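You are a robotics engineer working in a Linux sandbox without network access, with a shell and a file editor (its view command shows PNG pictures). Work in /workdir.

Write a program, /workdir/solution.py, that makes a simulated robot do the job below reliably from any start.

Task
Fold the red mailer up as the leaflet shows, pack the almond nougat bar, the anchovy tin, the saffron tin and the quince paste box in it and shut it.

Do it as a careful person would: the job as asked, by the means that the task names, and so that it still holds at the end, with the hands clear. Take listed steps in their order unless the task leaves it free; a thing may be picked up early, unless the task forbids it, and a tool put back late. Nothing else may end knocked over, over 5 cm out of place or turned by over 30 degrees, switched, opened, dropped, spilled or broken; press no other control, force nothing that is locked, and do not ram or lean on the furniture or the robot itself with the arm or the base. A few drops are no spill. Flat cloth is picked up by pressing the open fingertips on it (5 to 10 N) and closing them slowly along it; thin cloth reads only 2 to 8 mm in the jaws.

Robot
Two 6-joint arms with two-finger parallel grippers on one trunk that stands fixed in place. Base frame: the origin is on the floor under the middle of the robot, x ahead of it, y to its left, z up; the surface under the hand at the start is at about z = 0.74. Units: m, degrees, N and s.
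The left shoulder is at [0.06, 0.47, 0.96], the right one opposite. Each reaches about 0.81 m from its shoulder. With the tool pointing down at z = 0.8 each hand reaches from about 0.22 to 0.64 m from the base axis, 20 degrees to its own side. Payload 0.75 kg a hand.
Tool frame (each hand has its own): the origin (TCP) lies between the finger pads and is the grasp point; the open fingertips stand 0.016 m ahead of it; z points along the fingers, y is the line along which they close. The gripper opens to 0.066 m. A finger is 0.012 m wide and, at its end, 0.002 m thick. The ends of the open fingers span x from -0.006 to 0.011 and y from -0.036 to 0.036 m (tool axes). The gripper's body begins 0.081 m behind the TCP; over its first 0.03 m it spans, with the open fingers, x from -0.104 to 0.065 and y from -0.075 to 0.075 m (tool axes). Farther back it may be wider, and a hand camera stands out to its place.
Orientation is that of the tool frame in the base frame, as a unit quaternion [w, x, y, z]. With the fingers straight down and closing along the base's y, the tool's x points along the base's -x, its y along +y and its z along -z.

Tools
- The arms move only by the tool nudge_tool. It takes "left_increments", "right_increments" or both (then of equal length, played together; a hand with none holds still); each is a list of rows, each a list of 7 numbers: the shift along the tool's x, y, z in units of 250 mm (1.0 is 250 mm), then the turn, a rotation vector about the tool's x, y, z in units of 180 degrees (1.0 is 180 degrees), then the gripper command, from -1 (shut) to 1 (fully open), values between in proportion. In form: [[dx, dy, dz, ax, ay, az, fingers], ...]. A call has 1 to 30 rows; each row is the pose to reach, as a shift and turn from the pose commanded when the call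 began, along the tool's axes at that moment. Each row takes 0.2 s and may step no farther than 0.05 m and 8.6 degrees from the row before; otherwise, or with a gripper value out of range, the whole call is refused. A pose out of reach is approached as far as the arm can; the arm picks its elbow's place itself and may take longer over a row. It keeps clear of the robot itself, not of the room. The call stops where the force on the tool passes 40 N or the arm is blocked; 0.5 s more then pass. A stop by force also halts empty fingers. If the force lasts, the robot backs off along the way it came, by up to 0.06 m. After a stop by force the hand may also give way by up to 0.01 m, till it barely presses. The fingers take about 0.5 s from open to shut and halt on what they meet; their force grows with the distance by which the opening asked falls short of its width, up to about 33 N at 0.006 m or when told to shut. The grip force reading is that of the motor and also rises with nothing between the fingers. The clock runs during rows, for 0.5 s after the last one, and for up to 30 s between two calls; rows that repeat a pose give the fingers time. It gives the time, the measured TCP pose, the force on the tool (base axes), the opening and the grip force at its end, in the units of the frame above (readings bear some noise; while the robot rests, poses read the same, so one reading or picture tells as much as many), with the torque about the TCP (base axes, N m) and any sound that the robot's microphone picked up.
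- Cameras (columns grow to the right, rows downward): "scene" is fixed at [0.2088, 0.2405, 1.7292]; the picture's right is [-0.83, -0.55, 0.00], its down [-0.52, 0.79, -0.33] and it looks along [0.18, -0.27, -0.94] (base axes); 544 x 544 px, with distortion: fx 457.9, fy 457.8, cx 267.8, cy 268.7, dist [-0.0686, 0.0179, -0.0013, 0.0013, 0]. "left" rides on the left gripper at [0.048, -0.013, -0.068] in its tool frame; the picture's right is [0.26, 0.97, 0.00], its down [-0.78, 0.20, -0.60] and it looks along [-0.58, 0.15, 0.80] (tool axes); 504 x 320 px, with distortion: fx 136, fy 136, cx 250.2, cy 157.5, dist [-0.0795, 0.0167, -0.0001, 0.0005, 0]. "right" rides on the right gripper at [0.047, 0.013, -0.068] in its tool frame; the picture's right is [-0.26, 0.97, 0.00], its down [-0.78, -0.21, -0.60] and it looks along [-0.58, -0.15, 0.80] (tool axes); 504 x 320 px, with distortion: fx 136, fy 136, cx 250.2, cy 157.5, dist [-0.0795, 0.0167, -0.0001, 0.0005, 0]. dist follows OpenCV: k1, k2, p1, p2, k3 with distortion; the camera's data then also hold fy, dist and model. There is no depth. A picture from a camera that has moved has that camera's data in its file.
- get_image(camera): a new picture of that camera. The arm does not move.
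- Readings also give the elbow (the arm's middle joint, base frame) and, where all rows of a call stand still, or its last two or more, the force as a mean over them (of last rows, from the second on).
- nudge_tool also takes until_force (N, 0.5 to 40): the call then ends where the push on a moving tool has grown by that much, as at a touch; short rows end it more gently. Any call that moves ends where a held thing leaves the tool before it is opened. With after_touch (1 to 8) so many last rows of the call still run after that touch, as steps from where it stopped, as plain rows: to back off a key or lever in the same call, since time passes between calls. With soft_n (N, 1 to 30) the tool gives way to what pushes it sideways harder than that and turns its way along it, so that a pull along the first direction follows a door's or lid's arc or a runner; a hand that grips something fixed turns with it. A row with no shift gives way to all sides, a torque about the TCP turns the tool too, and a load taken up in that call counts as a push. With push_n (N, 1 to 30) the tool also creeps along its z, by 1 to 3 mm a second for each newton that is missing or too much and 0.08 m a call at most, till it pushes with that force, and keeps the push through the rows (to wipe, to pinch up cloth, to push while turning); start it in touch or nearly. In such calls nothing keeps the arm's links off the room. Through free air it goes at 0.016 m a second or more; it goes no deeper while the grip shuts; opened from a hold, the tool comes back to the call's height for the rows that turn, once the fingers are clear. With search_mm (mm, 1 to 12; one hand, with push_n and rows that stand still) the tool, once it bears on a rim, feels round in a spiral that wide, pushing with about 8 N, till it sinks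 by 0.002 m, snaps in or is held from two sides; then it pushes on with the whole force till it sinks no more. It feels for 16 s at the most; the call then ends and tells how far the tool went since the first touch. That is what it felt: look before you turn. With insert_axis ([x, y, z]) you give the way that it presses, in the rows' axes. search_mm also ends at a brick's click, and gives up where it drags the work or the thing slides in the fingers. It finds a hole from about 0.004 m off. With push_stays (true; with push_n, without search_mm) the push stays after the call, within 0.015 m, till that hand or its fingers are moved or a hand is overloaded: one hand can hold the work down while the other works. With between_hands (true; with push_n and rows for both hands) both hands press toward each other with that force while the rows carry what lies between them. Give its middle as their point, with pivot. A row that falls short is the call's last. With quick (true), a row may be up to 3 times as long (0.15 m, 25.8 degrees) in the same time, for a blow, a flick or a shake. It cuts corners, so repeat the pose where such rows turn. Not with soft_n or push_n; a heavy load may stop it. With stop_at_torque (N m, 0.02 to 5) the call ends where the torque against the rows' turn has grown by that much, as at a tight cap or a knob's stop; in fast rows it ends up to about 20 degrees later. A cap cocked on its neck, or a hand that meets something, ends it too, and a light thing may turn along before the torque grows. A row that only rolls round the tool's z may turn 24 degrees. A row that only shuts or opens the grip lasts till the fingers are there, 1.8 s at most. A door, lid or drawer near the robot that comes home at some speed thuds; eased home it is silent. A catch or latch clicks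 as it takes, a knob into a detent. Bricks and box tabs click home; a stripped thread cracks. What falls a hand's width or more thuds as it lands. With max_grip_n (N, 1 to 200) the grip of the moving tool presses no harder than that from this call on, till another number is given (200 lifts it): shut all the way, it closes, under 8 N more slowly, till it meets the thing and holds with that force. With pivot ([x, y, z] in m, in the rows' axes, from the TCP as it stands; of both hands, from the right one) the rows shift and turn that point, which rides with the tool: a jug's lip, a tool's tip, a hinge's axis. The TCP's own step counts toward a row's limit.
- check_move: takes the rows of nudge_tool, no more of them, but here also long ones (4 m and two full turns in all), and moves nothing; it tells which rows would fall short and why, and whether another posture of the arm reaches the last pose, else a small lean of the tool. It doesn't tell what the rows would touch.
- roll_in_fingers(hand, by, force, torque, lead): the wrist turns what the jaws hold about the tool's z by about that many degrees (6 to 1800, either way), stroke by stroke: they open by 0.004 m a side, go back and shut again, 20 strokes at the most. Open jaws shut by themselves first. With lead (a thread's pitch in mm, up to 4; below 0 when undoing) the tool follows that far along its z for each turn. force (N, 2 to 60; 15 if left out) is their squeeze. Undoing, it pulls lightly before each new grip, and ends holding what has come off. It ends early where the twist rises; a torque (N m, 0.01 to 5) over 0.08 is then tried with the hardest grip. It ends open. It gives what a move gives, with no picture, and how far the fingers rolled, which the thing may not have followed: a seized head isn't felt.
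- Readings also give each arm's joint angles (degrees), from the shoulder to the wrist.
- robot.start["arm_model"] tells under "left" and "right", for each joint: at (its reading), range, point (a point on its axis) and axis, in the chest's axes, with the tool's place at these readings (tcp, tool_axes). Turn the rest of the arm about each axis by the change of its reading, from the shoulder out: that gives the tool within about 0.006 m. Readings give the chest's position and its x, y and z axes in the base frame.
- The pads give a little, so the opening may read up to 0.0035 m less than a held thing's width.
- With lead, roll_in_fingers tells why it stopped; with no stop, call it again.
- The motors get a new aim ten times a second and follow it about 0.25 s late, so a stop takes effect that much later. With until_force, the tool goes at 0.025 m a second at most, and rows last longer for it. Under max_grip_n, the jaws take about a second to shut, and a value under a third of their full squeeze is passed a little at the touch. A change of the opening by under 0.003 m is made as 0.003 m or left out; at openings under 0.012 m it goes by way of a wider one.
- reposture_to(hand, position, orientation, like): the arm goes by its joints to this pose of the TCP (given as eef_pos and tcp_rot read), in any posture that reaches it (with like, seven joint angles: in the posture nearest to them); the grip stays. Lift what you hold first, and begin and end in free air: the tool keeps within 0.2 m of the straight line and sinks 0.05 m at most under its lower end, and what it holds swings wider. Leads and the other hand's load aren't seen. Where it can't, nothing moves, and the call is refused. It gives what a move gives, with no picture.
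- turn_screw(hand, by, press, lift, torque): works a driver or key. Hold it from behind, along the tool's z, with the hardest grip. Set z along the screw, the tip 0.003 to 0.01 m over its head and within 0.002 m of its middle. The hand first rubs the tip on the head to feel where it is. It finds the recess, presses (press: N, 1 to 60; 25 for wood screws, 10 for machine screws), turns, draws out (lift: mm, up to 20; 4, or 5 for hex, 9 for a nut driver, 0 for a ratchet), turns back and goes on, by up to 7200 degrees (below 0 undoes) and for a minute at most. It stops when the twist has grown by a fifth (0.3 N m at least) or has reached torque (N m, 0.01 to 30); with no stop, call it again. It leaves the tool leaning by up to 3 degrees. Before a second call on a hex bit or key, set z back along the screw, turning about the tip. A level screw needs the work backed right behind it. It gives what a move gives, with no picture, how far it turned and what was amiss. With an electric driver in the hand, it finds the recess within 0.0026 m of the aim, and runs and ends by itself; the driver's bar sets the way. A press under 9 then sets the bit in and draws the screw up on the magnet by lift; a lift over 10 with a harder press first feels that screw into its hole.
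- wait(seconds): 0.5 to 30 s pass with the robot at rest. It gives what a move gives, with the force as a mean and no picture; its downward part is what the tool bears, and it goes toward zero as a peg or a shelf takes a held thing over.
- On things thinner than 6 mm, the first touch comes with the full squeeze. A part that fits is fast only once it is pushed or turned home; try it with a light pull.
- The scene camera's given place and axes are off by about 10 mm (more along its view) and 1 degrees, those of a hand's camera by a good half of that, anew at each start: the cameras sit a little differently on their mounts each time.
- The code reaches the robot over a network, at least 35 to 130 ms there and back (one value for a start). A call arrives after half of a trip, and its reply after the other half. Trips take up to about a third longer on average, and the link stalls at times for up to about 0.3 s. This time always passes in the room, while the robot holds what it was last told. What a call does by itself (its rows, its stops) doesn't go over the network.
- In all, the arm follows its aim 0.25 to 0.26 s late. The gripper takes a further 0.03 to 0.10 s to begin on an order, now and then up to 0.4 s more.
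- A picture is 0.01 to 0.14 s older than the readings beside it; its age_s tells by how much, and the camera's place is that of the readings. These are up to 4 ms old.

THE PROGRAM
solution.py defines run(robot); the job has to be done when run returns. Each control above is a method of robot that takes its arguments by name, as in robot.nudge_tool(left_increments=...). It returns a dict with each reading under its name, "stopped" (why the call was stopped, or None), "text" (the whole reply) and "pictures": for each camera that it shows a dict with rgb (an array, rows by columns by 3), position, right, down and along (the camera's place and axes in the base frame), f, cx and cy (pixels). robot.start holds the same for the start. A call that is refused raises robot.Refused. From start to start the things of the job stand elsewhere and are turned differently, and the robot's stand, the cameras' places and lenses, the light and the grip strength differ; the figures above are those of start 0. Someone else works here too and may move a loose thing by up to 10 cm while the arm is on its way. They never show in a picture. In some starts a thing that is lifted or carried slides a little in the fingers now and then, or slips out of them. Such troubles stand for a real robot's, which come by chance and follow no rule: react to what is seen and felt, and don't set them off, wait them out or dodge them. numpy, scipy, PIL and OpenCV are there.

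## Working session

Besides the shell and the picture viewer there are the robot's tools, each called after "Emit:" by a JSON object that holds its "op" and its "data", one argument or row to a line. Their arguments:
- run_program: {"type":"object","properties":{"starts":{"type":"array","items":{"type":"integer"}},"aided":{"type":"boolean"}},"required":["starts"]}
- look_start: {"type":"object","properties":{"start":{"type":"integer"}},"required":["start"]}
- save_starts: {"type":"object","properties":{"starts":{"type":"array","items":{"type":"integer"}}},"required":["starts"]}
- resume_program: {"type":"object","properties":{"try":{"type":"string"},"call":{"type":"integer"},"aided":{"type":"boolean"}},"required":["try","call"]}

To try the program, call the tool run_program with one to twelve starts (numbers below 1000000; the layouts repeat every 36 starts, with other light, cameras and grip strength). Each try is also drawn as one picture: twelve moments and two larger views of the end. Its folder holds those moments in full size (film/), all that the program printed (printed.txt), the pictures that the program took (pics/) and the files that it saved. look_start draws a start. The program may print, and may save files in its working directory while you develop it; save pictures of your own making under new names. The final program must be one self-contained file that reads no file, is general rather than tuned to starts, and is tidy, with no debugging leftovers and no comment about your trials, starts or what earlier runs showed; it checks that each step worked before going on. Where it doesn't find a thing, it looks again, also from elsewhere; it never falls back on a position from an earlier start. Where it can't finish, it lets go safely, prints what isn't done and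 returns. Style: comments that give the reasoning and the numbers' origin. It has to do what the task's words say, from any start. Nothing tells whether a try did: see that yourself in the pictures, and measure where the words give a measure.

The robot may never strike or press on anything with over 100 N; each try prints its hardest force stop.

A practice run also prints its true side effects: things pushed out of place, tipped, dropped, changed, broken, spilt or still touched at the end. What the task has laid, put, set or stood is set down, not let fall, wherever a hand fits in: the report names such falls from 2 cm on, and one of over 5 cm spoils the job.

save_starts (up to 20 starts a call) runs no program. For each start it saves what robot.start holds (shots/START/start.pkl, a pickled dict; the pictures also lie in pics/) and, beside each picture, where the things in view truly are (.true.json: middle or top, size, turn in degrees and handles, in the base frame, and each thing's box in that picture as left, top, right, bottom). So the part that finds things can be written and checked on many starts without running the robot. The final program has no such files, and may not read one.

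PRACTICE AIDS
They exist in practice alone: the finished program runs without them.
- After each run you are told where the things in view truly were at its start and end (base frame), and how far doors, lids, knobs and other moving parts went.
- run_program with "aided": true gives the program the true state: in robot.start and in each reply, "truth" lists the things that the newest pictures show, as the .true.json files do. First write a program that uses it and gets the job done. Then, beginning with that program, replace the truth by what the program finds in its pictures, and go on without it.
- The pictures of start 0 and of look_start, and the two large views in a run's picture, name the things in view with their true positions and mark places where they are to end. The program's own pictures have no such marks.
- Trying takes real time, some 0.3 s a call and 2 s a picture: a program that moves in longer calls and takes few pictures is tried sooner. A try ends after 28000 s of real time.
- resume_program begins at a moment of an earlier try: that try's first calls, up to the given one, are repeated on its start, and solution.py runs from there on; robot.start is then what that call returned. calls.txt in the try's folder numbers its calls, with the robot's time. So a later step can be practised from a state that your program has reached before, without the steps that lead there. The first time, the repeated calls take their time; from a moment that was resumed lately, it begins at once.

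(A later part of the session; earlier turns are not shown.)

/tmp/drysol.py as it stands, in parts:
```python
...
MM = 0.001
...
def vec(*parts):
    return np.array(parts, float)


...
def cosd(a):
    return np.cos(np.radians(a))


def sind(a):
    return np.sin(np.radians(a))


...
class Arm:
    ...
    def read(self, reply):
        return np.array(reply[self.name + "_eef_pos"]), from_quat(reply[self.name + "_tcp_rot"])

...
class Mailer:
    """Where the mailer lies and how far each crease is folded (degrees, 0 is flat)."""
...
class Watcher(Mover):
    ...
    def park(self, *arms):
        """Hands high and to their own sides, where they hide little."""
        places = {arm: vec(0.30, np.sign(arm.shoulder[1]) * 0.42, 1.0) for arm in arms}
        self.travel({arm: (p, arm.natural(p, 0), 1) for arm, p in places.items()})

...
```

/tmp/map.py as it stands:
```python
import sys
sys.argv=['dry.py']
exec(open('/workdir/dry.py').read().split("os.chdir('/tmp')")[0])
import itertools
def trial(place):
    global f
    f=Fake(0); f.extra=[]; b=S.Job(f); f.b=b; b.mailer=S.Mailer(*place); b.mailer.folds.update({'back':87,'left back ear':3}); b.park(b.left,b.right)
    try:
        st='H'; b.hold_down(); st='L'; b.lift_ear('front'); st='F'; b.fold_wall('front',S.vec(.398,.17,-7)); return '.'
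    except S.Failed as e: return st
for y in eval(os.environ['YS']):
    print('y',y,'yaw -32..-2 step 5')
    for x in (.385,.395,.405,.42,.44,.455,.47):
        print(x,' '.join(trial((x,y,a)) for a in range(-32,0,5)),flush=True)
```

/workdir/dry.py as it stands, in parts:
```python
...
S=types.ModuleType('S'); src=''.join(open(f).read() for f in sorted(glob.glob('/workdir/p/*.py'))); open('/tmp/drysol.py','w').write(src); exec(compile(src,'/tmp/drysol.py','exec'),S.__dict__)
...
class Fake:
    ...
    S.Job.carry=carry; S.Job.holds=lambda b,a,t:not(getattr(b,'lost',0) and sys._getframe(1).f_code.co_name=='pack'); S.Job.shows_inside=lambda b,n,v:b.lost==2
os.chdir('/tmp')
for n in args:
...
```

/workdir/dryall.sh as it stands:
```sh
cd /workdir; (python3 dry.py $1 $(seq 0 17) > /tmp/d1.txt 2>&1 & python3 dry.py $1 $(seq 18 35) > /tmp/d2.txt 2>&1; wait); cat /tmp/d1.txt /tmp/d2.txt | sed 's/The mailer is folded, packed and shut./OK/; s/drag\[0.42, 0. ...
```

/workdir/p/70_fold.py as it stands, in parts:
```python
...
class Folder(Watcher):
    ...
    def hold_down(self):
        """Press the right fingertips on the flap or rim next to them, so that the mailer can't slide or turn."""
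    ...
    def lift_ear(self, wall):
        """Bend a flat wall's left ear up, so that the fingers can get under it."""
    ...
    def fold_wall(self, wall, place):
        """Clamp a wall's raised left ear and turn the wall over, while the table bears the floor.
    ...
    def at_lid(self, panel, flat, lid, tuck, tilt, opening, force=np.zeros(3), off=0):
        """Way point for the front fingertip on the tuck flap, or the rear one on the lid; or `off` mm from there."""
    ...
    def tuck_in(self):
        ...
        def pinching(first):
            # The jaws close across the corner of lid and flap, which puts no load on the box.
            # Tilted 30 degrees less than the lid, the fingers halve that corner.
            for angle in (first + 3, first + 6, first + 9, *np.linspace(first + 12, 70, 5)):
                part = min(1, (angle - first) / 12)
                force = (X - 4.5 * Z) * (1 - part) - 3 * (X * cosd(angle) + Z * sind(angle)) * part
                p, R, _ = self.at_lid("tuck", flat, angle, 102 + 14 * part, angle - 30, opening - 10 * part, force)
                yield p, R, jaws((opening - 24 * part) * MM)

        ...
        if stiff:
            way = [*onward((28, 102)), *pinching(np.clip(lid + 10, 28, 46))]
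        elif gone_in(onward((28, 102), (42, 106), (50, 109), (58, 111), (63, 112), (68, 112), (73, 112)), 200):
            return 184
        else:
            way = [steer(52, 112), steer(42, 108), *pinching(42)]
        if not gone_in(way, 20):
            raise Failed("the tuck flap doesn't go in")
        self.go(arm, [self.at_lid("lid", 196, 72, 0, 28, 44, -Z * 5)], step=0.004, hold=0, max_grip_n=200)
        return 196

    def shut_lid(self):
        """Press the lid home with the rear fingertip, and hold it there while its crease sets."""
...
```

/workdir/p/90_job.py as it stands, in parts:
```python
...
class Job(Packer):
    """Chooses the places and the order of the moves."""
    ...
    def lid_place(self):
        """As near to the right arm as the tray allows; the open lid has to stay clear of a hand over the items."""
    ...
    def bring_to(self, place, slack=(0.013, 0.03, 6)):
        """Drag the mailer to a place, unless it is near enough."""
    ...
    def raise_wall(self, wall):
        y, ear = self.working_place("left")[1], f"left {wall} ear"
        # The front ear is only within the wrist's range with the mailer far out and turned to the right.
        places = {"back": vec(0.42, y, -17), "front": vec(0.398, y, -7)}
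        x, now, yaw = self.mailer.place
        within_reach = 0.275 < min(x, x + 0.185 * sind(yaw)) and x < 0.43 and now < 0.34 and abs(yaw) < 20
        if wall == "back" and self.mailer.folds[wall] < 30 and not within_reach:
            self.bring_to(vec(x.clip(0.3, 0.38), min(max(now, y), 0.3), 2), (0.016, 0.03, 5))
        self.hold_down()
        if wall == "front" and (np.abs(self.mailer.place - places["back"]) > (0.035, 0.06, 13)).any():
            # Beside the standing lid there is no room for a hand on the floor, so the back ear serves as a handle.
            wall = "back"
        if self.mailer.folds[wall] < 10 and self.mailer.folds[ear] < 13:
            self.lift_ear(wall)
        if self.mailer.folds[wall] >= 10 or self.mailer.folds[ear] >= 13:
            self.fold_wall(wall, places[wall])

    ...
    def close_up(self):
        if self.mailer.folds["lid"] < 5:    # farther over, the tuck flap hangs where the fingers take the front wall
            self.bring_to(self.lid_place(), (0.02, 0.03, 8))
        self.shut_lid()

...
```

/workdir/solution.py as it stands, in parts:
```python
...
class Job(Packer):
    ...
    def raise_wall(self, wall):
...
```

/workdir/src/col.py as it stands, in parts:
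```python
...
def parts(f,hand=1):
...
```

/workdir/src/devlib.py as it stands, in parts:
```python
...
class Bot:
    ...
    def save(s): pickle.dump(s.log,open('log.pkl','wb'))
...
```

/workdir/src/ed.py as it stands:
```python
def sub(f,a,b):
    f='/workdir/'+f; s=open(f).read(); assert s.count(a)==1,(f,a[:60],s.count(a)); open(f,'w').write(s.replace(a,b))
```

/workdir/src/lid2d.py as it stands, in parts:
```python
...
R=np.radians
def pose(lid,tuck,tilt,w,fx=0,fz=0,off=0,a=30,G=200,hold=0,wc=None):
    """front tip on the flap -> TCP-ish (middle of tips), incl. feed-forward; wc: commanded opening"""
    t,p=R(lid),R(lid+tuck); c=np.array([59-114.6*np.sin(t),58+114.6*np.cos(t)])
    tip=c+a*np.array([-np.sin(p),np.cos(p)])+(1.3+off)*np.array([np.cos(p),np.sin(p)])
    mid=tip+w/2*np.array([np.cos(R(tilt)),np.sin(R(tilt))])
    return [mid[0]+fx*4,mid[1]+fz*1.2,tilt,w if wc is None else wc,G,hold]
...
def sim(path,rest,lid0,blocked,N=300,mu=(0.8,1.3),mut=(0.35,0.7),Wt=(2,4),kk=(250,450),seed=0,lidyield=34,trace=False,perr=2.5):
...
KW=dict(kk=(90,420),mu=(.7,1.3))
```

```bash
cd /workdir; export OMP_NUM_THREADS=1; cat > /tmp/t3.py <<'E'
exec(open('/workdir/src/lid2d.py').read())
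def P(lid,tuck,a=36,W=50,G=20,c=30,F0=28):
    h=int(lid<5)
    def st(l,t,push=1,off=0,hold=0): return pose(l,t,np.interp(l,(10,42,75),(0,-8,25)),W,push*np.interp(l,(-45,0,40,70),(-1.5,-.5,1.5,2.5)),push*np.interp(l,(-45,0),(-2,-4.5)),off,a,200,hold)
    on=lambda s,h=0:[st(*x,hold=h) for x in s if x[0]>lid+10]
    first=np.clip(lid+10,F0,46); way=[]
    for an in (first+3,first+6,first+9,*np.linspace(first+12,70,5)):
        p=min(1,(an-first)/12); F=np.array([1,-4.5])*(1-p)-3*p*np.array([np.cos(R(an)),np.sin(R(an))])
        way.append(pose(an,102+14*p,an-c,W-10*p,*F,0,a,G,0,W-24*p))
    return [st(lid,tuck,0,12,h),st(lid+2,tuck+6,hold=h),st(lid+10,max(95,tuck+8),hold=h)]+on([(-15,100),(0,102),(12,102)],h)+on([(F0,102)])+way
for kw in ({},dict(F0=34),dict(c=33),dict(F0=22)):
  print(kw)
  for rest,lid,bl,ly in((81,-50,0,34),(69,-45,1,34),(69,25,1,45)): print('  ',rest,lid,sim(P(lid,rest,**kw),rest,lid,bl,N=200,lidyield=ly,**KW),flush=True)
print(sim(P(-45,69),69,-45,1,N=200,trace=True,**KW))
E
python3 /tmp/t3.py; bash dryall.sh "" 110
```

```text
{}
   81 -50 in 1.00 never 0.00 margin [11, 18, 26] tuck [115, 123, 131] xb [-3, 0, 0] a [24, 27, 31] end lid [68, 72, 76] tuck [115, 123, 131]
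   69 -45 in 1.00 never 0.00 margin [5, 13, 16] tuck [107, 116, 120] xb [0, 0, 0] a [23, 27, 31] end lid [69, 73, 76] tuck [108, 116, 120]
   69 25 in 0.96 never 0.00 margin [1, 11, 16] tuck [103, 114, 120] xb [0, 0, 8] a [23, 25, 28] end lid [72, 74, 76] tuck [104, 115, 120]
{'F0': 34}
   81 -50 in 0.99 never 0.01 margin [10, 18, 25] tuck [113, 122, 131] xb [-2, 0, 0] a [24, 27, 31] end lid [68, 73, 76] tuck [114, 122, 131]
   69 -45 in 0.99 never 0.00 margin [3, 12, 16] tuck [105, 116, 120] xb [0, 0, 0] a [23, 26, 33] end lid [68, 73, 76] tuck [106, 116, 120]
   69 25 in 0.96 never 0.00 margin [1, 11, 16] tuck [103, 114, 120] xb [0, 0, 8] a [23, 25, 28] end lid [72, 74, 76] tuck [104, 115, 120]
{'c': 33}
   81 -50 in 1.00 never 0.00 margin [13, 21, 28] tuck [117, 125, 134] xb [-3, 0, 0] a [24, 28, 30] end lid [68, 72, 76] tuck [117, 126, 134]
   69 -45 in 1.00 never 0.00 margin [8, 14, 17] tuck [111, 117, 121] xb [0, 0, 0] a [24, 28, 31] end lid [69, 72, 76] tuck [111, 117, 121]
   69 25 in 0.97 never 0.00 margin [6, 14, 17] tuck [109, 118, 121] xb [0, 0, 5] a [23, 27, 30] end lid [71, 73, 76] tuck [109, 118, 121]
{'F0': 22}
   81 -50 in 1.00 never 0.00 margin [12, 18, 26] tuck [115, 123, 131] xb [-3, 0, 0] a [24, 27, 30] end lid [69, 72, 75] tuck [115, 123, 132]
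   69 -45 in 1.00 never 0.00 margin [6, 13, 16] tuck [109, 117, 120] xb [0, 0, 0] a [24, 27, 30] end lid [70, 72, 76] tuck [109, 117, 120]
   69 25 in 0.96 never 0.00 margin [1, 11, 16] tuck [103, 114, 120] xb [0, 0, 8] a [23, 25, 28] end lid [72, 74, 76] tuck [104, 115, 120]
   lid -45 tuck [67. 69. 71.] xb [0. 0. 0.] a [29. 37. 44.] w [50. 50. 50.]
   lid -44 tuck [72. 77. 82.] xb [-0. -0. -0.] a [32. 38. 44.] w [50. 50. 50.]
   lid -39 tuck [85. 90. 96.] xb [-0. -0. -0.] a [31. 37. 44.] w [50. 50. 50.]
   lid -31 tuck [ 95.  99. 105.] xb [-0. -0. -0.] a [30. 36. 43.] w [50. 50. 50.]
   lid -21 tuck [ 99. 103. 108.] xb [-0. -0. -0.] a [29. 36. 43.] w [50. 50. 50.]
   lid -10 tuck [ 98. 103. 108.] xb [-0. -0. -0.] a [29. 36. 43.] w [50. 50. 50.]
   lid 2 tuck [ 98. 103. 107.] xb [-0. -0.  0.] a [29. 35. 42.] w [50. 50. 50.]
   lid 13 tuck [ 97. 102. 106.] xb [-0.  0.  0.] a [28. 35. 42.] w [50. 50. 50.]
   lid 24 tuck [ 96. 102. 107.] xb [0. 0. 0.] a [28. 34. 41.] w [50. 50. 50.]
   lid 32 tuck [ 94. 100. 106.] xb [0. 0. 0.] a [28. 34. 41.] w [47. 47. 47.]
   lid 36 tuck [ 95. 104. 111.] xb [-0.  0.  0.] a [28. 33. 37.] w [38. 39. 40.]
   lid 42 tuck [103. 114. 119.] xb [-0. -0.  0.] a [24. 28. 32.] w [29. 30. 31.]
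   lid 52 tuck [107. 116. 120.] xb [-0. -0.  0.] a [23. 27. 31.] w [27. 29. 31.]
   lid 62 tuck [107. 116. 120.] xb [-0. -0.  0.] a [23. 27. 31.] w [27. 29. 31.]
   lid 72 tuck [108. 116. 120.] xb [-0.  0.  0.] a [23. 27. 31.] w [27. 29. 31.]
in 1.00 never 0.00 margin [5, 13, 16] tuck [107, 116, 120] xb [0, 0, 0] a [23, 27, 31] end lid [69, 73, 76] tuck [108, 116, 120]

0 [0.35, 0.148] 10.0 OK    t 875  drag[0.4, 0.1, -181.0] drag[0.35, 0.06, -5.0] alm:r4/-18 anc:r4/-18 saf:r0/7
1 [0.35, 0.197] -10.0 OK    t 875  drag[0.4, 0.1, -181.0] drag[0.35, 0.06, -5.0] alm:r4/-12 anc:r4/-12 saf:r0/
2 [0.304, 0.177] -8.0 OK    t 871  drag[0.4, 0.1, -181.0] drag[0.35, 0.06, -5.0] alm:r4/-38 anc:r4/-38 saf:r0/
3 [0.293, 0.052] 10.0 OK    t 883  drag[0.4, 0.1, -181.0] drag[0.35, 0.06, -5.0] alm:r4/76 anc:r4/76 saf:r0/-1
4 [0.296, 0.181] 8.0 OK    t 872  drag[0.4, 0.1, -181.0] drag[0.35, 0.08, -5.0] alm:r12/46 anc:r12/46 saf:r4/-
5 [0.344, 0.061] 10.0 OK    t 881  drag[0.4, 0.1, -181.0] drag[0.35, 0.06, -5.0] alm:r4/-10 anc:r4/-10 saf:r0/
6 [0.29, 0.251] 10.0 OK    t 984  drag[0.4, 0.18, -181.0] drag[0.35, 0.15, -5.0] drag[0.36, 0.31, -5.0] alm:l0
7 [0.253, 0.152] -1.0 OK    t 921  drag[0.3, 0.17, 2.0] drag[0.4, 0.1, -181.0] drag[0.35, 0.06, -5.0] anc:r4/6
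8 [0.314, 0.217] -2.0 OK    t 873  drag[0.4, 0.1, -181.0] drag[0.35, 0.06, -5.0] alm:r9/-143 anc:r4/37 saf:r0/
9 [0.349, 0.161] -12.0 OK    t 873  drag[0.4, 0.1, -181.0] drag[0.35, 0.06, -5.0] alm:r4/7 anc:r4/7 saf:r0/-83
10 [0.341, 0.226] 5.0 OK    t 893  drag[0.4, 0.16, -181.0] drag[0.35, 0.09, -5.0] anc:r12/35 saf:r4/-55 qui:r2
11 [0.299, 0.164] 7.0 OK    t 875  drag[0.4, 0.1, -181.0] drag[0.35, 0.06, -5.0] alm:r4/32 anc:r4/32 saf:r0/-5
12 [0.252, 0.15] 2.0 OK    t 896  drag[0.3, 0.17, 2.0] drag[0.4, 0.1, -181.0] drag[0.35, 0.06, -5.0] alm:r4/-2
13 [0.406, 0.235] 8.0 OK    t 876  drag[0.4, 0.12, -181.0] drag[0.35, 0.09, -5.0] alm:r16/70 anc:r16/70 saf:r4
14 [0.292, 0.162] -12.0 OK    t 894  drag[0.3, 0.17, 2.0] drag[0.4, 0.1, -181.0] drag[0.35, 0.06, -5.0] alm:r4
15 [0.398, 0.219] -5.0 OK    t 895  drag[0.4, 0.1, -181.0] drag[0.35, 0.06, -5.0] anc:r4/35 saf:r0/-55 qui:r12
16 [0.344, 0.172] 15.0 OK    t 878  drag[0.4, 0.1, -181.0] drag[0.35, 0.06, -5.0] alm:r4/82 anc:r4/82 saf:r0/-
17 [0.345, 0.259] -1.0 OK    t 873  drag[0.4, 0.1, -181.0] drag[0.35, 0.06, -5.0] alm:r4/1 anc:r4/1 saf:r0/-89
18 [0.303, 0.322] 2.0 OK    t 983  drag[0.4, 0.2, -181.0] drag[0.35, 0.16, -5.0] drag[0.36, 0.33, -5.0] anc:r2
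19 [0.347, 0.118] -4.0 OK    t 874  drag[0.4, 0.1, -181.0] drag[0.35, 0.06, -5.0] alm:r4/30 anc:r4/30 saf:r0/-
20 [0.342, 0.151] 15.0 OK    t 875  drag[0.4, 0.1, -181.0] drag[0.35, 0.06, -5.0] alm:r4/-83 anc:r4/-83 saf:r0
21 [0.29, 0.141] -13.0 OK    t 894  drag[0.3, 0.17, 2.0] drag[0.4, 0.1, -181.0] drag[0.35, 0.06, -5.0] alm:r4/
22 [0.302, 0.229] -7.0 OK    t 873  drag[0.4, 0.12, -181.0] drag[0.35, 0.09, -5.0] alm:r12/5 anc:r12/5 saf:r4/
23 [0.304, 0.226] -1.0 OK    t 873  drag[0.4, 0.1, -181.0] drag[0.35, 0.06, -5.0] alm:r4/6 anc:r4/6 saf:r0/-84
24 [0.247, 0.242] 10.0 OK    t 902  drag[0.3, 0.24, 2.0] drag[0.4, 0.1, -181.0] drag[0.35, 0.06, -5.0] alm:r4/
25 [0.262, 0.141] 4.0 OK    t 914  drag[0.3, 0.17, 2.0] drag[0.4, 0.1, -181.0] drag[0.35, 0.06, -5.0] alm:r4/8
26 [0.303, 0.205] -3.0 OK    t 874  drag[0.4, 0.1, -181.0] drag[0.35, 0.06, -5.0] alm:r4/10 anc:r4/10 saf:r0/-
27 [0.251, 0.144] 12.0 OK    t 922  drag[0.3, 0.17, 2.0] drag[0.4, 0.1, -181.0] drag[0.35, 0.06, -5.0] alm:r4/
28 [0.361, 0.202] -3.0 OK    t 874  drag[0.4, 0.1, -181.0] drag[0.35, 0.06, -5.0] alm:r4/23 anc:r4/23 saf:r0/-
29 [0.297, 0.303] -12.0 OK    t 977  drag[0.3, 0.3, 2.0] drag[0.4, 0.18, -181.0] drag[0.35, 0.14, -5.0] drag[0
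30 [0.359, 0.191] 6.0 OK    t 876  drag[0.4, 0.12, -181.0] drag[0.35, 0.06, -5.0] anc:r4/58 saf:r0/-32 qui:r12
31 [0.41, 0.284] 1.0 OK    t 987  drag[0.4, 0.16, -181.0] drag[0.35, 0.14, -5.0] drag[0.36, 0.29, -5.0] alm:r1
32 [0.405, 0.19] 9.0 OK    t 877  drag[0.4, 0.1, -181.0] drag[0.35, 0.06, -5.0] alm:r4/70 anc:r4/70 saf:r0/-20
33 [0.3, 0.201] 1.0 OK    t 872  drag[0.4, 0.11, -181.0] drag[0.35, 0.08, -5.0] alm:r12/-73 anc:r12/-73 saf:r4
34 [0.302, 0.18] 9.0 OK    t 871  drag[0.4, 0.1, -181.0] drag[0.35, 0.06, -5.0] alm:r8/29 anc:r8/29 saf:r0/-61
35 [0.391, 0.304] 1.0 OK    t 882  drag[0.4, 0.1, -181.0] drag[0.35, 0.08, -5.0] alm:r12/-12 anc:r12/-12 saf:r
```

```bash
cd /workdir; export OMP_NUM_THREADS=1; cat > /tmp/map2.py <<'E'
import sys
sys.argv=['dry.py','-w']
exec(open('/workdir/dry.py').read().split("os.chdir('/tmp')")[0])
Q=[]
_put=Fake.put
def put(s,h,p,R,q=None,f=1):
    _put(s,h,p,R,q,f)
    if h=='left': Q.append((np.degrees(s.A[h].aim),p))
Fake.put=put
W0=[]
def tell(s,h): W0.append(dict(s.worst)); s.worst={}
Fake.tell=tell
def rep(tag,b):
    q=np.array([x[0] for x in Q]); lim=np.degrees(b.left.limits); m=np.minimum(q-lim[:,0],lim[:,1]-q).min(0)
    w={}
    for d in W0:
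        for k,v in d.items():
            if k[:2] not in('f+','f-') and (k in('minx','J5','J3','hands') or v<3): w[k]=min(w.get(k,99),v)
    print(tag,'margins',m.round().astype(int).tolist(),'J5',abs(q[:,4]).min().round(),w,flush=True)
def start(place,**folds):
    global f
    f=Fake(0); f.extra=[]; b=S.Job(f); f.b=b; b.mailer=S.Mailer(*place); b.mailer.folds.update(folds); b.park(b.left,b.right); return b
if os.environ.get('A'):
  for place in((.276,.14,2),(.276,.34,2),(.285,.05,12),(.276,.25,19),(.315,.15,-12),(.315,.32,-12),(.34,.2,-19),(.428,.33,10),(.42,.05,-10),(.42,.05,15)):
    b=start(place)
    try:
        b.hold_down(); b.lift_ear('back'); g=b.go; n=[0]
        b.check=lambda *a:None; cc=b.check_clamp
        def c(x): Q.clear(); W0.clear()
        b.check_clamp=c
        b.fold_wall('back',S.vec(.42,.17,-17)); rep(place,b)
    except S.Failed as e: print(place,e)
else:
  box={'front':90,'back':90,**{f'{s} {k}':a for s in('left','right') for k,a in(('front ear',90),('back ear',90),('outer',90),('rim',80),('inner',99.5),('wing',92))}}
  for place in((.35,.055,-5),(.33,.03,3),(.37,.085,-13),(.33,.19,-5),(.37,.19,3),(.335,.16,-13)):
   for lid,tuck in((-45,69),(25,69),(53,55)):
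    b=start(place,**box,lid=lid,tuck=tuck); b.locked={'left','right'}; b.check=lambda *a:None; Q.clear(); W0.clear()
    try: b.shut_lid(); W0[:]=[{k:v for k,v in d.items() if 'lid' not in k and 'tuck' not in k and 'wing' not in k} for d in W0]; rep((place,lid),b)
    except S.Failed as e: rep((place,lid,str(e)),b)
E
A=1 python3 /tmp/map2.py | cut -c1-230; python3 /tmp/map2.py | cut -c1-230
```

```text
(0.276, 0.14, 2) margins [158, 13, 33, 48, 19, 29] J5 36.0 {'cube/table': -2}
(0.276, 0.34, 2) margins [135, 13, 42, 29, 19, 42] J5 51.0 {'cube/table': -2}
(0.285, 0.05, 12) margins [138, 13, 32, 56, 19, 23] J5 25.0 {'cube/table': -2, 'minx': np.float64(0.183)}
(0.276, 0.25, 19) margins [142, 13, 18, 51, 19, 43] J5 38.0 {'minx': np.float64(0.137), 'cube/table': -2}
(0.315, 0.15, -12) margins [160, 13, 55, 35, 19, 23] J5 47.0 {'cube/table': -2}
(0.315, 0.32, -12) margins [150, 13, 60, 25, 19, 38] J5 59.0 {'minx': np.float64(0.183), 'cube/table': -2}
(0.34, 0.2, -19) margins [164, 13, 68, 29, 19, 26] J5 57.0 {'cube/table': 1}
(0.428, 0.33, 10) the right hand can't reach [0.467 0.108 0.836]
(0.42, 0.05, -10) the left hand can't reach [0.545 0.184 0.773]
(0.42, 0.05, 15) the left hand can't reach [0.486 0.19  0.773]
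((0.35, 0.055, -5), -45) margins [101, 22, 38, 117, 47, 93] J5 43.0 {'hands': 20, 'minx': np.float64(0.18)}
((0.35, 0.055, -5), 25) margins [102, 34, 58, 117, 43, 118] J5 43.0 {'minx': np.float64(0.18)}
((0.35, 0.055, -5), 53) margins [102, 34, 57, 117, 47, 127] J5 43.0 {'minx': np.float64(0.18)}
((0.33, 0.03, 3), -45) margins [97, 30, 53, 125, 45, 100] J5 53.0 {'hands': 23, 'minx': np.float64(0.159)}
((0.33, 0.03, 3), 25) margins [97, 32, 58, 125, 43, 131] J5 53.0 {'minx': np.float64(0.159)}
((0.33, 0.03, 3), 53) margins [97, 32, 57, 125, 45, 141] J5 53.0 {'minx': np.float64(0.159)}
((0.37, 0.085, -13), -45, "the left hand can't reach [0.532 0.063 0.934]") margins [156, 36, 60, 149, 45, 86] J5 78.0 {}
((0.37, 0.085, -13), 25) margins [108, 36, 58, 106, 44, 105] J5 33.0 {}
((0.37, 0.085, -13), 53) margins [108, 37, 57, 106, 49, 111] J5 33.0 {}
((0.33, 0.19, -5), -45) margins [106, 43, 41, 99, 48, 76] J5 31.0 {'hands': 20, 'minx': np.float64(0.162)}
((0.33, 0.19, -5), 25) margins [106, 53, 41, 99, 48, 101] J5 31.0 {'minx': np.float64(0.162)}
((0.33, 0.19, -5), 53) margins [106, 53, 41, 99, 49, 107] J5 31.0 {'minx': np.float64(0.162)}
((0.37, 0.19, 3), -45) margins [111, 39, 49, 105, 48, 82] J5 35.0 {'hands': 22}
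((0.37, 0.19, 3), 25) margins [111, 48, 49, 105, 49, 106] J5 35.0 {}
((0.37, 0.19, 3), 53) margins [111, 48, 49, 105, 49, 113] J5 35.0 {}
((0.335, 0.16, -13), -45) margins [107, 35, 43, 94, 48, 76] J5 28.0 {'minx': np.float64(0.168), 'hands': 20}
((0.335, 0.16, -13), 25) margins [107, 49, 43, 94, 48, 98] J5 28.0 {'minx': np.float64(0.168)}
((0.335, 0.16, -13), 53) margins [107, 49, 43, 94, 49, 103] J5 28.0 {'minx': np.float64(0.168)}
```

```bash
cd /workdir; grep -n "minx" -A4 src/col.py | head -20; grep -n "def parts" -A22 src/col.py; grep -n "0\.19\|0\.2[0-9]*\b" p/80_pack.py | head; grep -h -o "keeps* clear of the robot[^\"]\{0,80\}\|robot itself[^\"]\{0,80\}" -r runs/*/calls.txt runs/*/dev.txt 2>/dev/null | sort | uniq -c | head
```

```text
31:def minx(p,R,f=1): W=np.vstack(list(parts(f).values()))*MM@R.T+p; W=W[W[:,2]<.87]; return round(W[:,0].min(),3)
5:def parts(f,hand=1):
6-    g=33*(1+f)/2; P={}
7-    for s in(1,-1):
8-        pts=[]
9-        for z in np.arange(16,-70,-3.):
10-            k=min(1,(16-z)/55); pts.append(_box((-2.5-23.5*k,7.5+22.5*k),(s*g,s*(g+2+26*k)),(z,z),4))
11-        P['f+' if s>0 else 'f-']=np.vstack(pts)
12-    P['rail']=_box((-25,25),(-76,76),(-75,-100)); P['cube']=_box((25,65),(-13*hand-12,-13*hand+12),(-66,-95))
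13-    P['wrist']=_box((-30,30),(-40,40),(-94,-210)); P['d405']=np.vstack([_box((-104,-55),(-25,25),(-81,-135)),_box((-60,0),(-15,15),(-110,-150))])
14-    return P
15-_D=[ndimage.distance_transform_edt(np.pad(PANEL_MAP[::4,::4]!=i+1,100,constant_values=True)) for i in range(len(NAMES))]
16-def gaps(m,p,R,f,skip=(),hand=1,limit=12):
17-    out={}; Rs,ts=m.frames()[:2]
18-    for k,pts in parts(f,hand).items():
19-        W=pts*MM@R.T+p; z=(W[:,2].min()-TABLE)/MM
20-        if z<limit: out[k,'table']=z
21-        for i,n in enumerate(NAMES):
22-            if (k[0]=='f' and n in skip): continue
23-            Lc=(W-ts[i])@Rs[i]/MM; c=np.round(Lc[:,:2]-GRID_ORIGIN+100).astype(int).clip(0,np.array(_D[i].shape)-1); d2=_D[i][c[:,0],c[:,1]]
24-            d=np.hypot(d2,Lc[:,2]).min()-1.3; ins=Lc[d2==0,2]
25-            if len(ins) and ins.min()<0<ins.max(): d=-min(-ins.min(),ins.max())-1.3
26-            if d<limit and not(abs(Rs[i][2,2])>.999 and ts[i][2]<TABLE+.003): out[k,short(n)]=d
27-    return ' '.join(f'{a}/{b}:{v:.0f}' for (a,b),v in out.items())
45:            for radius in (0.27, 0.41, 0.53):
46:                p = vec(*(arm.shoulder + about(Z, heading) @ X * radius)[:2], TABLE + 0.25)
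145:        if self.mailer.place[1] > 0.2:
264:        self.go(arm, [(arm.pose(arm.aim)[0] + self.mailer.axes @ Y * SIDES[arm.name] * 0.19, None, None)])
```

```bash
cd /workdir; ls runs/061_start274/film | head -20; python3 - <<'E'
from PIL import Image
import glob
f=sorted(glob.glob('/workdir/runs/061_start274/film/*'))
im=Image.open(f[-1]); print(im.size,f[-1]); im.save('/workdir/v/a.png')
E
```

```text
00_0s.png
01_58s.png
02_105s.png
03_147s.png
04_245s.png
05_369s.png
06_516s.png
07_632s.png
08_734s.png
09_786s.png
10_931s.png
11_1056s.png
(640, 400) /workdir/runs/061_start274/film/11_1056s.png
```

View /workdir/runs/061_start274/film.png

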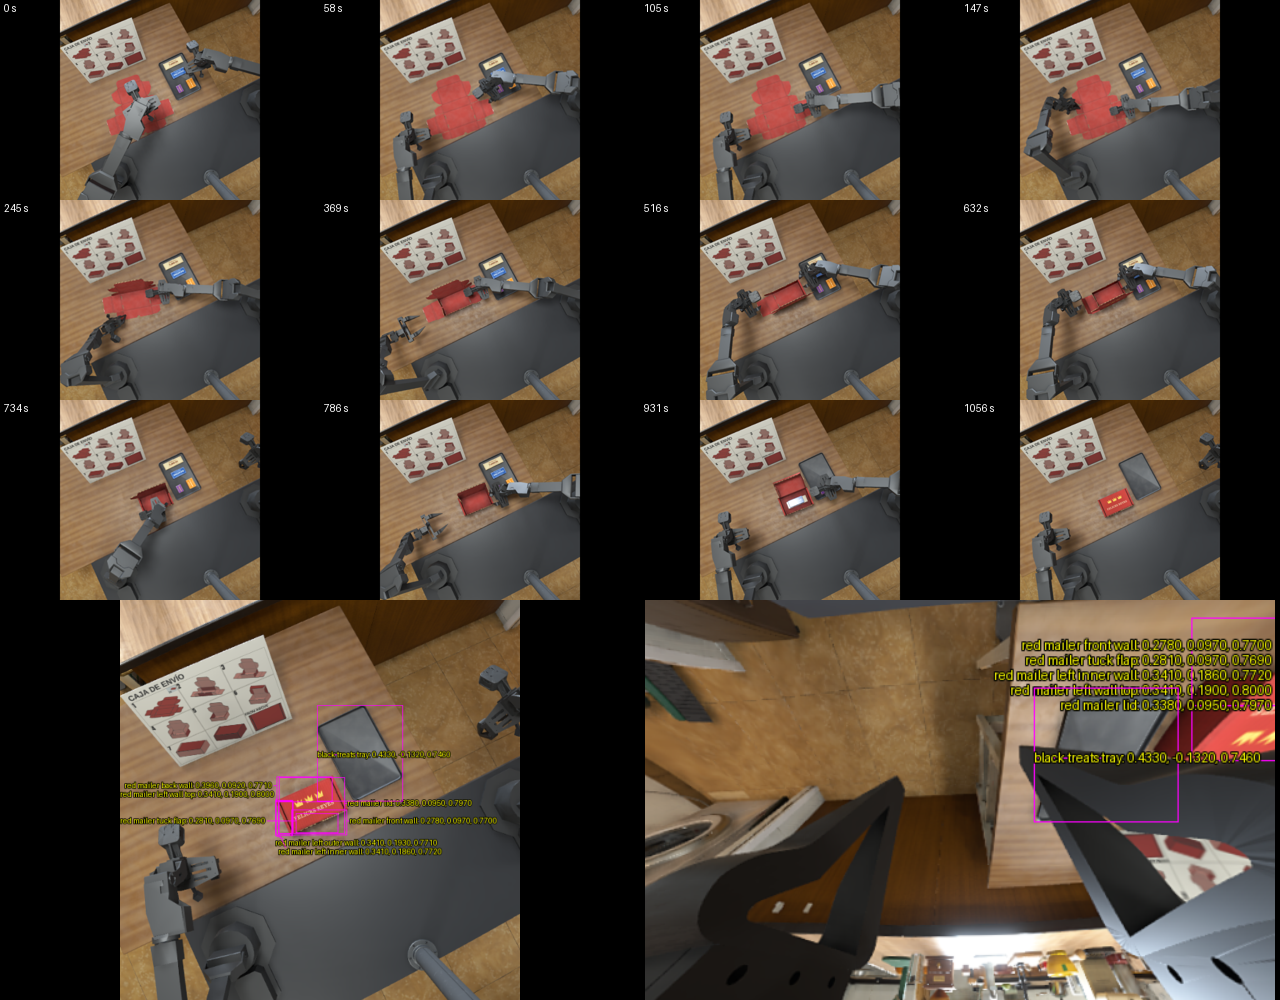

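```bash
cd /workdir; export OMP_NUM_THREADS=1; cat > /tmp/t3.py <<'E'
exec(open('/workdir/src/lid2d.py').read())
def P(lid,tuck,a=36,W=50,G=20,c=30,F0=28,ease=.6,cap=32,last=71):
    h=int(lid<5)
    def st(l,t,push=1,off=0,hold=0): return pose(l,t,np.interp(l,(10,42,75),(0,-8,25)),W,push*np.interp(l,(-45,0,40,70),(-1.5,-.5,1.5,2.5)),push*np.interp(l,(-45,0),(-2,-4.5)),off,a,200,hold)
    on=lambda s,h=0:[st(*x,hold=h) for x in s if x[0]>lid+10]
    first=np.clip(lid+10,F0,46); way=[]
    for an in (first+3,first+6,first+9,*np.linspace(first+12,65,4),last):
        p=np.interp(an,(first,first+12,65,last),(0,1,1,ease)); F=np.array([1,-4.5])*(1-p)-3*p*np.array([np.cos(R(an)),np.sin(R(an))])
        way.append(pose(an,102+14*p,min(an-c,cap),W-10*p,*F,0,a,G,0,W-24*p))
    return [st(lid,tuck,0,12,h),st(lid+2,tuck+6,hold=h),st(lid+10,max(95,tuck+8),hold=h)]+on([(-15,100),(0,102),(12,102)],h)+on([(F0,102)])+way
for kw in ({},dict(ease=.4),dict(ease=1)):
  print(kw)
  for rest,lid,bl,ly in((81,-50,0,34),(69,-45,1,34),(69,25,1,45)): print('  ',rest,lid,sim(P(lid,rest,**kw),rest,lid,bl,N=200,lidyield=ly,**KW),flush=True)
E
python3 /tmp/t3.py; sed -n '/^STACK/,/^$/p' p/80_pack.py p/55_items.py; grep -n "stack" p/80_pack.py | head
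```

```text
{}
   81 -50 in 1.00 never 0.00 margin [10, 17, 25] tuck [113, 122, 130] xb [-3, 0, 0] a [24, 27, 29] end lid [71, 75, 78] tuck [95, 103, 111]
   69 -45 in 0.99 never 0.00 margin [4, 12, 16] tuck [106, 116, 120] xb [0, 0, 0] a [23, 27, 30] end lid [72, 76, 78] tuck [87, 97, 106]
   69 25 in 0.96 never 0.00 margin [1, 11, 16] tuck [103, 114, 120] xb [0, 0, 8] a [23, 25, 28] end lid [75, 77, 79] tuck [81, 93, 103]
{'ease': 0.4}
   81 -50 in 1.00 never 0.00 margin [10, 17, 25] tuck [113, 122, 130] xb [-3, 0, 0] a [24, 27, 29] end lid [72, 75, 78] tuck [93, 98, 105]
   69 -45 in 0.99 never 0.00 margin [4, 12, 16] tuck [106, 116, 120] xb [0, 0, 0] a [23, 27, 30] end lid [73, 77, 79] tuck [83, 90, 99]
   69 25 in 0.96 never 0.00 margin [1, 11, 16] tuck [103, 114, 120] xb [0, 0, 8] a [23, 25, 28] end lid [76, 78, 80] tuck [77, 86, 97]
{'ease': 1}
   81 -50 in 1.00 never 0.00 margin [10, 17, 25] tuck [113, 122, 130] xb [-3, 0, 0] a [24, 27, 29] end lid [71, 75, 78] tuck [109, 118, 129]
   69 -45 in 0.99 never 0.00 margin [4, 12, 16] tuck [106, 116, 120] xb [0, 0, 0] a [23, 27, 30] end lid [72, 75, 78] tuck [100, 111, 119]
   69 25 in 0.96 never 0.00 margin [1, 11, 16] tuck [103, 114, 120] xb [0, 0, 8] a [23, 25, 28] end lid [74, 76, 78] tuck [96, 109, 119]
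STACK = {"almond nougat bar": (0, 0), "anchovy tin": (0, 1), "saffron tin": (-34, 2), "quince paste box": (35, 2)}
BAR_LAST = {"anchovy tin": (0, 0), "saffron tin": (-34, 1), "quince paste box": (35, 1), "almond nougat bar": (0, 2)}
GRIP = 12   # N: enough for the heaviest item, and easy on the cartons
PLATFORM = 0.187, 0.85      # m: the robot lets no part of a hand be both behind this x and under this z

5:# stacked there: three layers of 17 mm under a lid 55 mm above the floor.
7:# name: its place in the stack (mm to the left of the middle, layer)
18:        return np.stack(np.meshgrid(*ticks), -1).reshape(-1, 3) * MM
26:    return np.vstack(parts)
30:    """Finds the items and stacks them in the mailer."""
35:        self.stack = STACK
89:        y, layer = self.stack[name]
93:        """The item on the table, in line with the stack and well clear of the right wall."""
285:            if self.stack == STACK and not self.packed:     # in the full tray there is no room to slide the bar
286:                self.stack = BAR_LAST
```

```bash
cd /workdir; export OMP_NUM_THREADS=1; cat > /tmp/e2.py <<'E'
exec(open('/workdir/src/ed.py').read())
F='p/70_fold.py'
sub(F,'''            # Tilted 30 degrees less than the lid, the fingers halve that corner.
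            for angle in (first + 3, first + 6, first + 9, *np.linspace(first + 12, 70, 5)):
                part = min(1, (angle - first) / 12)
                force = (X - 4.5 * Z) * (1 - part) - 3 * (X * cosd(angle) + Z * sind(angle)) * part
                p, R, _ = self.at_lid("tuck", flat, angle, 102 + 14 * part, angle - 30, opening - 10 * part, force)
''','''            # Tilted 30 degrees less than the lid, the fingers halve that corner. The flap is in
            # at 64 degrees; from there the jaws ease, and the hand keeps off the robot's platform.
            for angle in (first + 3, first + 6, first + 9, *np.linspace(first + 12, 65, 4), 71):
                part, tilt = np.interp(angle, (first, first + 12, 65, 71), (0, 1, 1, 0.7)), min(angle - 30, 32)
                force = (X - 4.5 * Z) * (1 - part) - 3 * (X * cosd(angle) + Z * sind(angle)) * part
                p, R, _ = self.at_lid("tuck", flat, angle, 102 + 14 * part, tilt, opening - 10 * part, force)
''')
sub(F,'''self.at_lid("lid", 196, 72, 0, 28, 44, -Z * 5)''','''self.at_lid("lid", 196, 74, 0, 27, 42, -Z * 5)''')
sub('p/90_job.py','''            self.bring_to(self.lid_place(), (0.02, 0.03, 8))
''','''            self.bring_to(self.lid_place(), vec(0.02, 0.03, 8) / min(self.tries, 2))
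''')
E
python3 /tmp/e2.py; python3 /tmp/map2.py | cut -c1-200; sed -n 18,28p p/80_pack.py; grep -n PLATFORM p/*.py
```

```text
((0.35, 0.055, -5), -45) margins [105, 22, 38, 130, 47, 93] J5 43.0 {'hands': 20}
((0.35, 0.055, -5), 25) margins [105, 34, 58, 130, 43, 118] J5 43.0 {}
((0.35, 0.055, -5), 53) margins [105, 34, 57, 130, 47, 127] J5 43.0 {}
((0.33, 0.03, 3), -45) margins [100, 30, 53, 135, 45, 100] J5 53.0 {'hands': 23, 'minx': np.float64(0.172)}
((0.33, 0.03, 3), 25) margins [100, 32, 58, 135, 43, 131] J5 53.0 {'minx': np.float64(0.172)}
((0.33, 0.03, 3), 53) margins [100, 32, 57, 135, 45, 141] J5 53.0 {'minx': np.float64(0.172)}
((0.37, 0.085, -13), -45, "the left hand can't reach [0.532 0.063 0.934]") margins [156, 36, 60, 149, 45, 86] J5 78.0 {}
((0.37, 0.085, -13), 25) margins [111, 36, 58, 125, 44, 105] J5 33.0 {}
((0.37, 0.085, -13), 53) margins [111, 37, 57, 125, 49, 111] J5 33.0 {}
((0.33, 0.19, -5), -45) margins [111, 43, 44, 115, 48, 76] J5 31.0 {'hands': 20, 'minx': np.float64(0.17)}
((0.33, 0.19, -5), 25) margins [111, 53, 44, 115, 48, 101] J5 31.0 {'minx': np.float64(0.17)}
((0.33, 0.19, -5), 53) margins [111, 53, 42, 115, 49, 107] J5 31.0 {'minx': np.float64(0.17)}
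((0.37, 0.19, 3), -45) margins [115, 39, 52, 120, 48, 82] J5 35.0 {'hands': 22}
((0.37, 0.19, 3), 25) margins [115, 48, 52, 120, 49, 106] J5 35.0 {}
((0.37, 0.19, 3), 53) margins [115, 48, 49, 120, 49, 113] J5 35.0 {}
((0.335, 0.16, -13), -45) margins [111, 35, 47, 113, 48, 76] J5 27.0 {'minx': np.float64(0.176), 'hands': 20}
((0.335, 0.16, -13), 25) margins [111, 49, 47, 113, 48, 98] J5 27.0 {'minx': np.float64(0.176)}
((0.335, 0.16, -13), 53) margins [111, 49, 45, 113, 49, 103] J5 27.0 {'minx': np.float64(0.176)}
        return np.stack(np.meshgrid(*ticks), -1).reshape(-1, 3) * MM

    parts = [block((-27, 27), (-78, 78), (-100, -73)), block((25, 67), (-27, 27), (-95, -64)),
             block((-106, -55), (-27, 27), (-135, -79))]
    for z in range(16, -70, -6):
        grown = min(1, (16 - z) / 55)
        finger = block((-2.5 - 23.5 * grown, 7.5 + 22.5 * grown), (0, 2 + 26 * grown), (z, z)) + Y * opening / 2
        parts += [finger, finger * vec(1, -1, 1)]
    return np.vstack(parts)


p/80_pack.py:11:PLATFORM = 0.187, 0.85      # m: the robot lets no part of a hand be both behind this x and under this z
p/80_pack.py:105:        return not self.mailer.touches(points) and not (points[:, ::2] < PLATFORM).all(1).any()
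```

```bash
cd /workdir; export OMP_NUM_THREADS=1; cat > /tmp/map3.py <<'E'
exec(open('/tmp/map2.py').read().split("if os.environ")[0])
M=[]
_p2=Fake.put
def put(s,h,p,R,q=None,f=1):
    _p2(s,h,p,R,q,f)
    if h=='left':
        B=np.array([(x,y,z) for x in(-104,65) for y in(-75,75) for z in np.linspace(-81,-111,7)])*1e-3@R.T+p
        W=np.vstack(list(S.parts(f).values()))*S.MM@R.T+p
        M.append([np.maximum(V[:,0]-.187,V[:,2]-.85).min()*1e3 for V in(W,B)])
Fake.put=put
box={'front':90,'back':90,**{f'{s} {k}':a for s in('left','right') for k,a in(('front ear',90),('back ear',90),('outer',90),('rim',80),('inner',99.5),('wing',92))}}
for place in((.35,.055,-5),(.34,.055,-5),(.33,.055,-5),(.33,.15,-10),(.32,.1,0)):
   for lid,tuck in((-45,69),(-50,81)):
    b=start(place,**box,lid=lid,tuck=tuck); b.locked={'left','right'}; b.check=lambda *a:None; M.clear()
    b.shut_lid(); print(place,tuck,np.min(M,0).round())
E
python3 /tmp/map3.py
```

```text
(0.35, 0.055, -5) 69 [12.  8.]
(0.35, 0.055, -5) 81 [23. 19.]
(0.34, 0.055, -5) 69 [5. 4.]
(0.34, 0.055, -5) 81 [15. 19.]
(0.33, 0.055, -5) 69 [-2.  4.]
(0.33, 0.055, -5) 81 [13. 19.]
(0.33, 0.15, -10) 69 [-2.  4.]
(0.33, 0.15, -10) 81 [13. 18.]
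(0.32, 0.1, 0) 69 [-2.  4.]
(0.32, 0.1, 0) 81 [13. 18.]
```

```bash
cd /workdir; export OMP_NUM_THREADS=1; sed -i 's/min(angle - 30, 32)/min(angle - 30, 27)/; s/self.at_lid("lid", 196, 74, 0, 27, 42, -Z \* 5)/self.at_lid("lid", 196, 74, 0, 24, 42, -Z * 5)/' p/70_fold.py; python3 /tmp/map3.py; sed -i 's/^for kw in .*/for kw in (dict(cap=27,ease=.7),dict(cap=27,ease=.6)):/' /tmp/t3.py; python3 /tmp/t3.py; python3 mk.py final; awk 'length>120{print FILENAME": "FNR}' solution.py; python3 /tmp/eq.py; sed -n '/def fold_wall/,/def crease/p' solution.py
```

```text
(0.35, 0.055, -5) 69 [18. 15.]
(0.35, 0.055, -5) 81 [23. 19.]
(0.34, 0.055, -5) 69 [12. 12.]
(0.34, 0.055, -5) 81 [15. 19.]
(0.33, 0.055, -5) 69 [ 6. 12.]
(0.33, 0.055, -5) 81 [13. 19.]
(0.33, 0.15, -10) 69 [ 6. 12.]
(0.33, 0.15, -10) 81 [13. 18.]
(0.32, 0.1, 0) 69 [ 6. 12.]
(0.32, 0.1, 0) 81 [13. 18.]
{'cap': 27, 'ease': 0.7}
   81 -50 in 1.00 never 0.00 margin [8, 16, 25] tuck [111, 120, 130] xb [-3, 0, 0] a [24, 26, 27] end lid [73, 76, 79] tuck [92, 101, 112]
   69 -45 in 0.98 never 0.00 margin [3, 12, 16] tuck [105, 115, 120] xb [0, 0, 0] a [23, 25, 28] end lid [73, 77, 80] tuck [83, 94, 105]
   69 25 in 0.94 never 0.00 margin [0, 10, 16] tuck [102, 113, 120] xb [0, 0, 8] a [22, 24, 27] end lid [76, 78, 80] tuck [80, 91, 103]
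{'cap': 27, 'ease': 0.6}
   81 -50 in 1.00 never 0.00 margin [8, 16, 25] tuck [111, 120, 130] xb [-3, 0, 0] a [24, 26, 27] end lid [73, 77, 79] tuck [89, 97, 107]
   69 -45 in 0.98 never 0.00 margin [3, 12, 16] tuck [105, 115, 120] xb [0, 0, 0] a [23, 25, 28] end lid [74, 77, 80] tuck [82, 91, 100]
   69 25 in 0.94 never 0.00 margin [0, 10, 16] tuck [102, 113, 120] xb [0, 0, 8] a [22, 24, 27] end lid [76, 79, 80] tuck [79, 87, 98]
built ['final']
1000 0.0 [  0.45  -0.21   0.74 104.     0.88]
1001 0.0 [ 0.37 -0.15  0.74 12.    0.91]
0.0
{'run', '_'}
    def fold_wall(self, wall, place):
        """Clamp a wall's raised left ear and turn the wall over, while the table bears the floor.

        Once the wall stands, the mailer is carried along to `place`."""
        arm, ear, k = self.left, f"left {wall} ear", WALLS[wall]
        start, grip = self.mailer.place.copy(), tool_frame(-Y * cosd(20) - X * k * sind(20), -Z * k)
        first = self.mailer.folds[wall] if self.mailer.folds[wall] > 10 else 0

        def holding(angle, fingers=-1.0, carried=1.0, lift=0.003):
            # The ear's own crease is bent so that the gripper's body stays off the table.
            bend = np.interp(angle, (0, 30, 60, 90, 120, 135, 157), (52, 48, 30, 5, -3, -18, -33))
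            mailer = self.mailer.copy(**{wall: angle, ear: bend})
            mailer.place = start + (place - start) * carried
            p, R = mailer.on_panel(ear, (k * 92, 112, -1.3 * (fingers > -1)), grip)
            return p - R @ pad(k, OPEN * (1 + fingers) / 2) + Z * lift * sind(angle) ** 2, R, fingers

        p, R, _ = holding(first, 0.3, 0)
        out = self.mailer.axes @ Y
        under = 0.005 * (R[:, 1] * k if first else -Z)
        here = arm.pose(arm.aim)[0]
        self.go(arm, [(here + out * 0.05 + Z * (0.1 if here[2] < TABLE + 0.12 else 0), None, None)], hold=0)
        self.travel({arm: (p + out * 0.09 + Z * 0.13, holding(max(first, 15), 0.3, 0)[1], 0.3)}, flipped=True)
        self.go(arm, [(p + out * 0.055 + under, R, None)], hold=0)
        self.go(arm, [(p + out * 0.02 + under, R, None), (p, R, None)], step=0.012, hold=0)
        self.go(arm, [holding(first, fingers, 0) for fingers in (0, -0.3, -0.6, -0.9, -1)], hold=2)
        self.check_clamp(ear)
        self.let_up()
        self.expect({wall: 86, ear: 3}, *({wall: angle, ear: 20} for angle in (60, 35, 5)))
        # A strained crease presses the floor on the table, whose friction would swing the mailer round
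        # the ear. So it is carried after a first bend, at the angle that this leaves.
        rest = max(first, 65)
        self.go(arm, [holding(a, carried=0) for a in (*np.linspace(first, 120, 13)[1:], 100, 80, rest)], hold=0)
        self.go(arm, [holding(rest, carried=part, lift=0.007) for part in np.linspace(0, 1, 7)], step=0.015, hold=0)
        self.mailer.place = place.copy()
        # The crease ends at 148 degrees, and the soft arm needs 9 more to get it there.
        self.go(arm, [holding(a) for a in (rest, 90, 105, 120, 135, 157)])
        self.reply = self.robot.wait(seconds=25)    # a crease that is held goes on setting
        self.go(arm, [holding(a) for a in (135, 120, 100, 90)], hold=0)
        p, R, _ = holding(85)
        self.go(arm, [(p, R, -0.8), (p, R, -0.4), (p - R[:, 2] * 0.05 + Z * 0.02, R, None)], step=0.015, hold=0)
        self.check({wall: 8, ear: 10, f"right {wall} ear": 8}, 0.015)

    def crease(self, panel):
```

```bash
cd /workdir; export OMP_NUM_THREADS=1; sed -i 's/for x in (.385,.395,.405,.42,.44,.455,.47)/for x in (.375,.385,.42,.455,.465)/; s/range(-32,0,5)/(-33,-30,-17,-4,0)/' /tmp/map.py; YS="(.11,.23,.35)" python3 /tmp/map.py; cat > /tmp/m4.py <<'E'
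exec(open('/tmp/map2.py').read().split("if os.environ")[0])
for place in((.37,.17,-17),(.465,.17,-17),(.41,.24,-35),(.40,.17,0),(.36,.22,-50),(.47,.1,-5)):
    b=start(place,back=86,**{'left back ear':3}); b.things=dict(f.things); Q.clear(); W0.clear()
    try: b.raise_wall('front'); rep((place,b.mailer.place),b)
    except S.Failed as e: print(place,e)
E
python3 /tmp/m4.py | cut -c1-220; python3 dry.py 0 3 24 31 | cut -c1-150; cp -r p p_062; python3 -c "import ast;ast.parse(open('/workdir/solution.py').read())"; cmp <(cat p/*.py) solution.py
```

```text
y 0.11 yaw -32..-2 step 5
0.375 . . . . .
0.385 . . . . .
0.42 . . . . .
0.455 F . . . .
0.465 F F . . .
y 0.23 yaw -32..-2 step 5
0.375 . . . . .
0.385 . . . . .
0.42 F F . . .
0.455 F F . . .
0.465 F F . . .
y 0.35 yaw -32..-2 step 5
0.375 F F . . H
0.385 F F . . H
0.42 F F . H H
0.455 H F H H H
0.465 H H H H H
((0.37, 0.17, -17), array([  0.42,   0.17, -17.  ])) margins [155, 13, 54, 56, 13, 23] J5 65.0 {'cube/table': 1}
((0.465, 0.17, -17), array([  0.42,   0.17, -17.  ])) margins [155, 6, 54, 56, 8, 23] J5 65.0 {'cube/table': 1}
(0.41, 0.24, -35) the left hand can't reach [0.563 0.393 0.917]
((0.4, 0.17, 0), array([  0.42,   0.17, -17.  ])) margins [155, 13, 54, 56, 19, 23] J5 65.0 {'cube/table': 1}
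(0.36, 0.22, -50) the left hand can't reach [0.547 0.328 0.917]
((0.47, 0.1, -5), array([  0.42,   0.17, -17.  ])) margins [155, 13, 54, 56, 19, 23] J5 65.0 {'cube/table': 1}
start 0 [0.35, 0.148] 10.0 The mailer is folded, packed and shut.
   t 875 calls 336 pics 82 drag[0.4, 0.1, -181.0] drag[0.35, 0.06, -5.0] alm:r4/-18 anc:r4/-18 saf:r0/72 qui:r12/72
start 3 [0.293, 0.052] 10.0 The mailer is folded, packed and shut.
   t 883 calls 336 pics 82 drag[0.4, 0.1, -181.0] drag[0.35, 0.06, -5.0] alm:r4/76 anc:r4/76 saf:r0/-14 qui:r12/-14
start 24 [0.247, 0.242] 10.0 The mailer is folded, packed and shut.
   t 902 calls 346 pics 85 drag[0.3, 0.24, 2.0] drag[0.4, 0.1, -181.0] drag[0.35, 0.06, -5.0] alm:r4/-3 anc:r4/-3 saf:r0/87 qui:r12/87
start 31 [0.41, 0.284] 1.0 The mailer is folded, packed and shut.
   t 987 calls 392 pics 94 drag[0.4, 0.16, -181.0] drag[0.35, 0.14, -5.0] drag[0.36, 0.29, -5.0] alm:r16/-21 alm:l0/0 anc:r16/-21 anc:l0/0 saf:l16/69 
```

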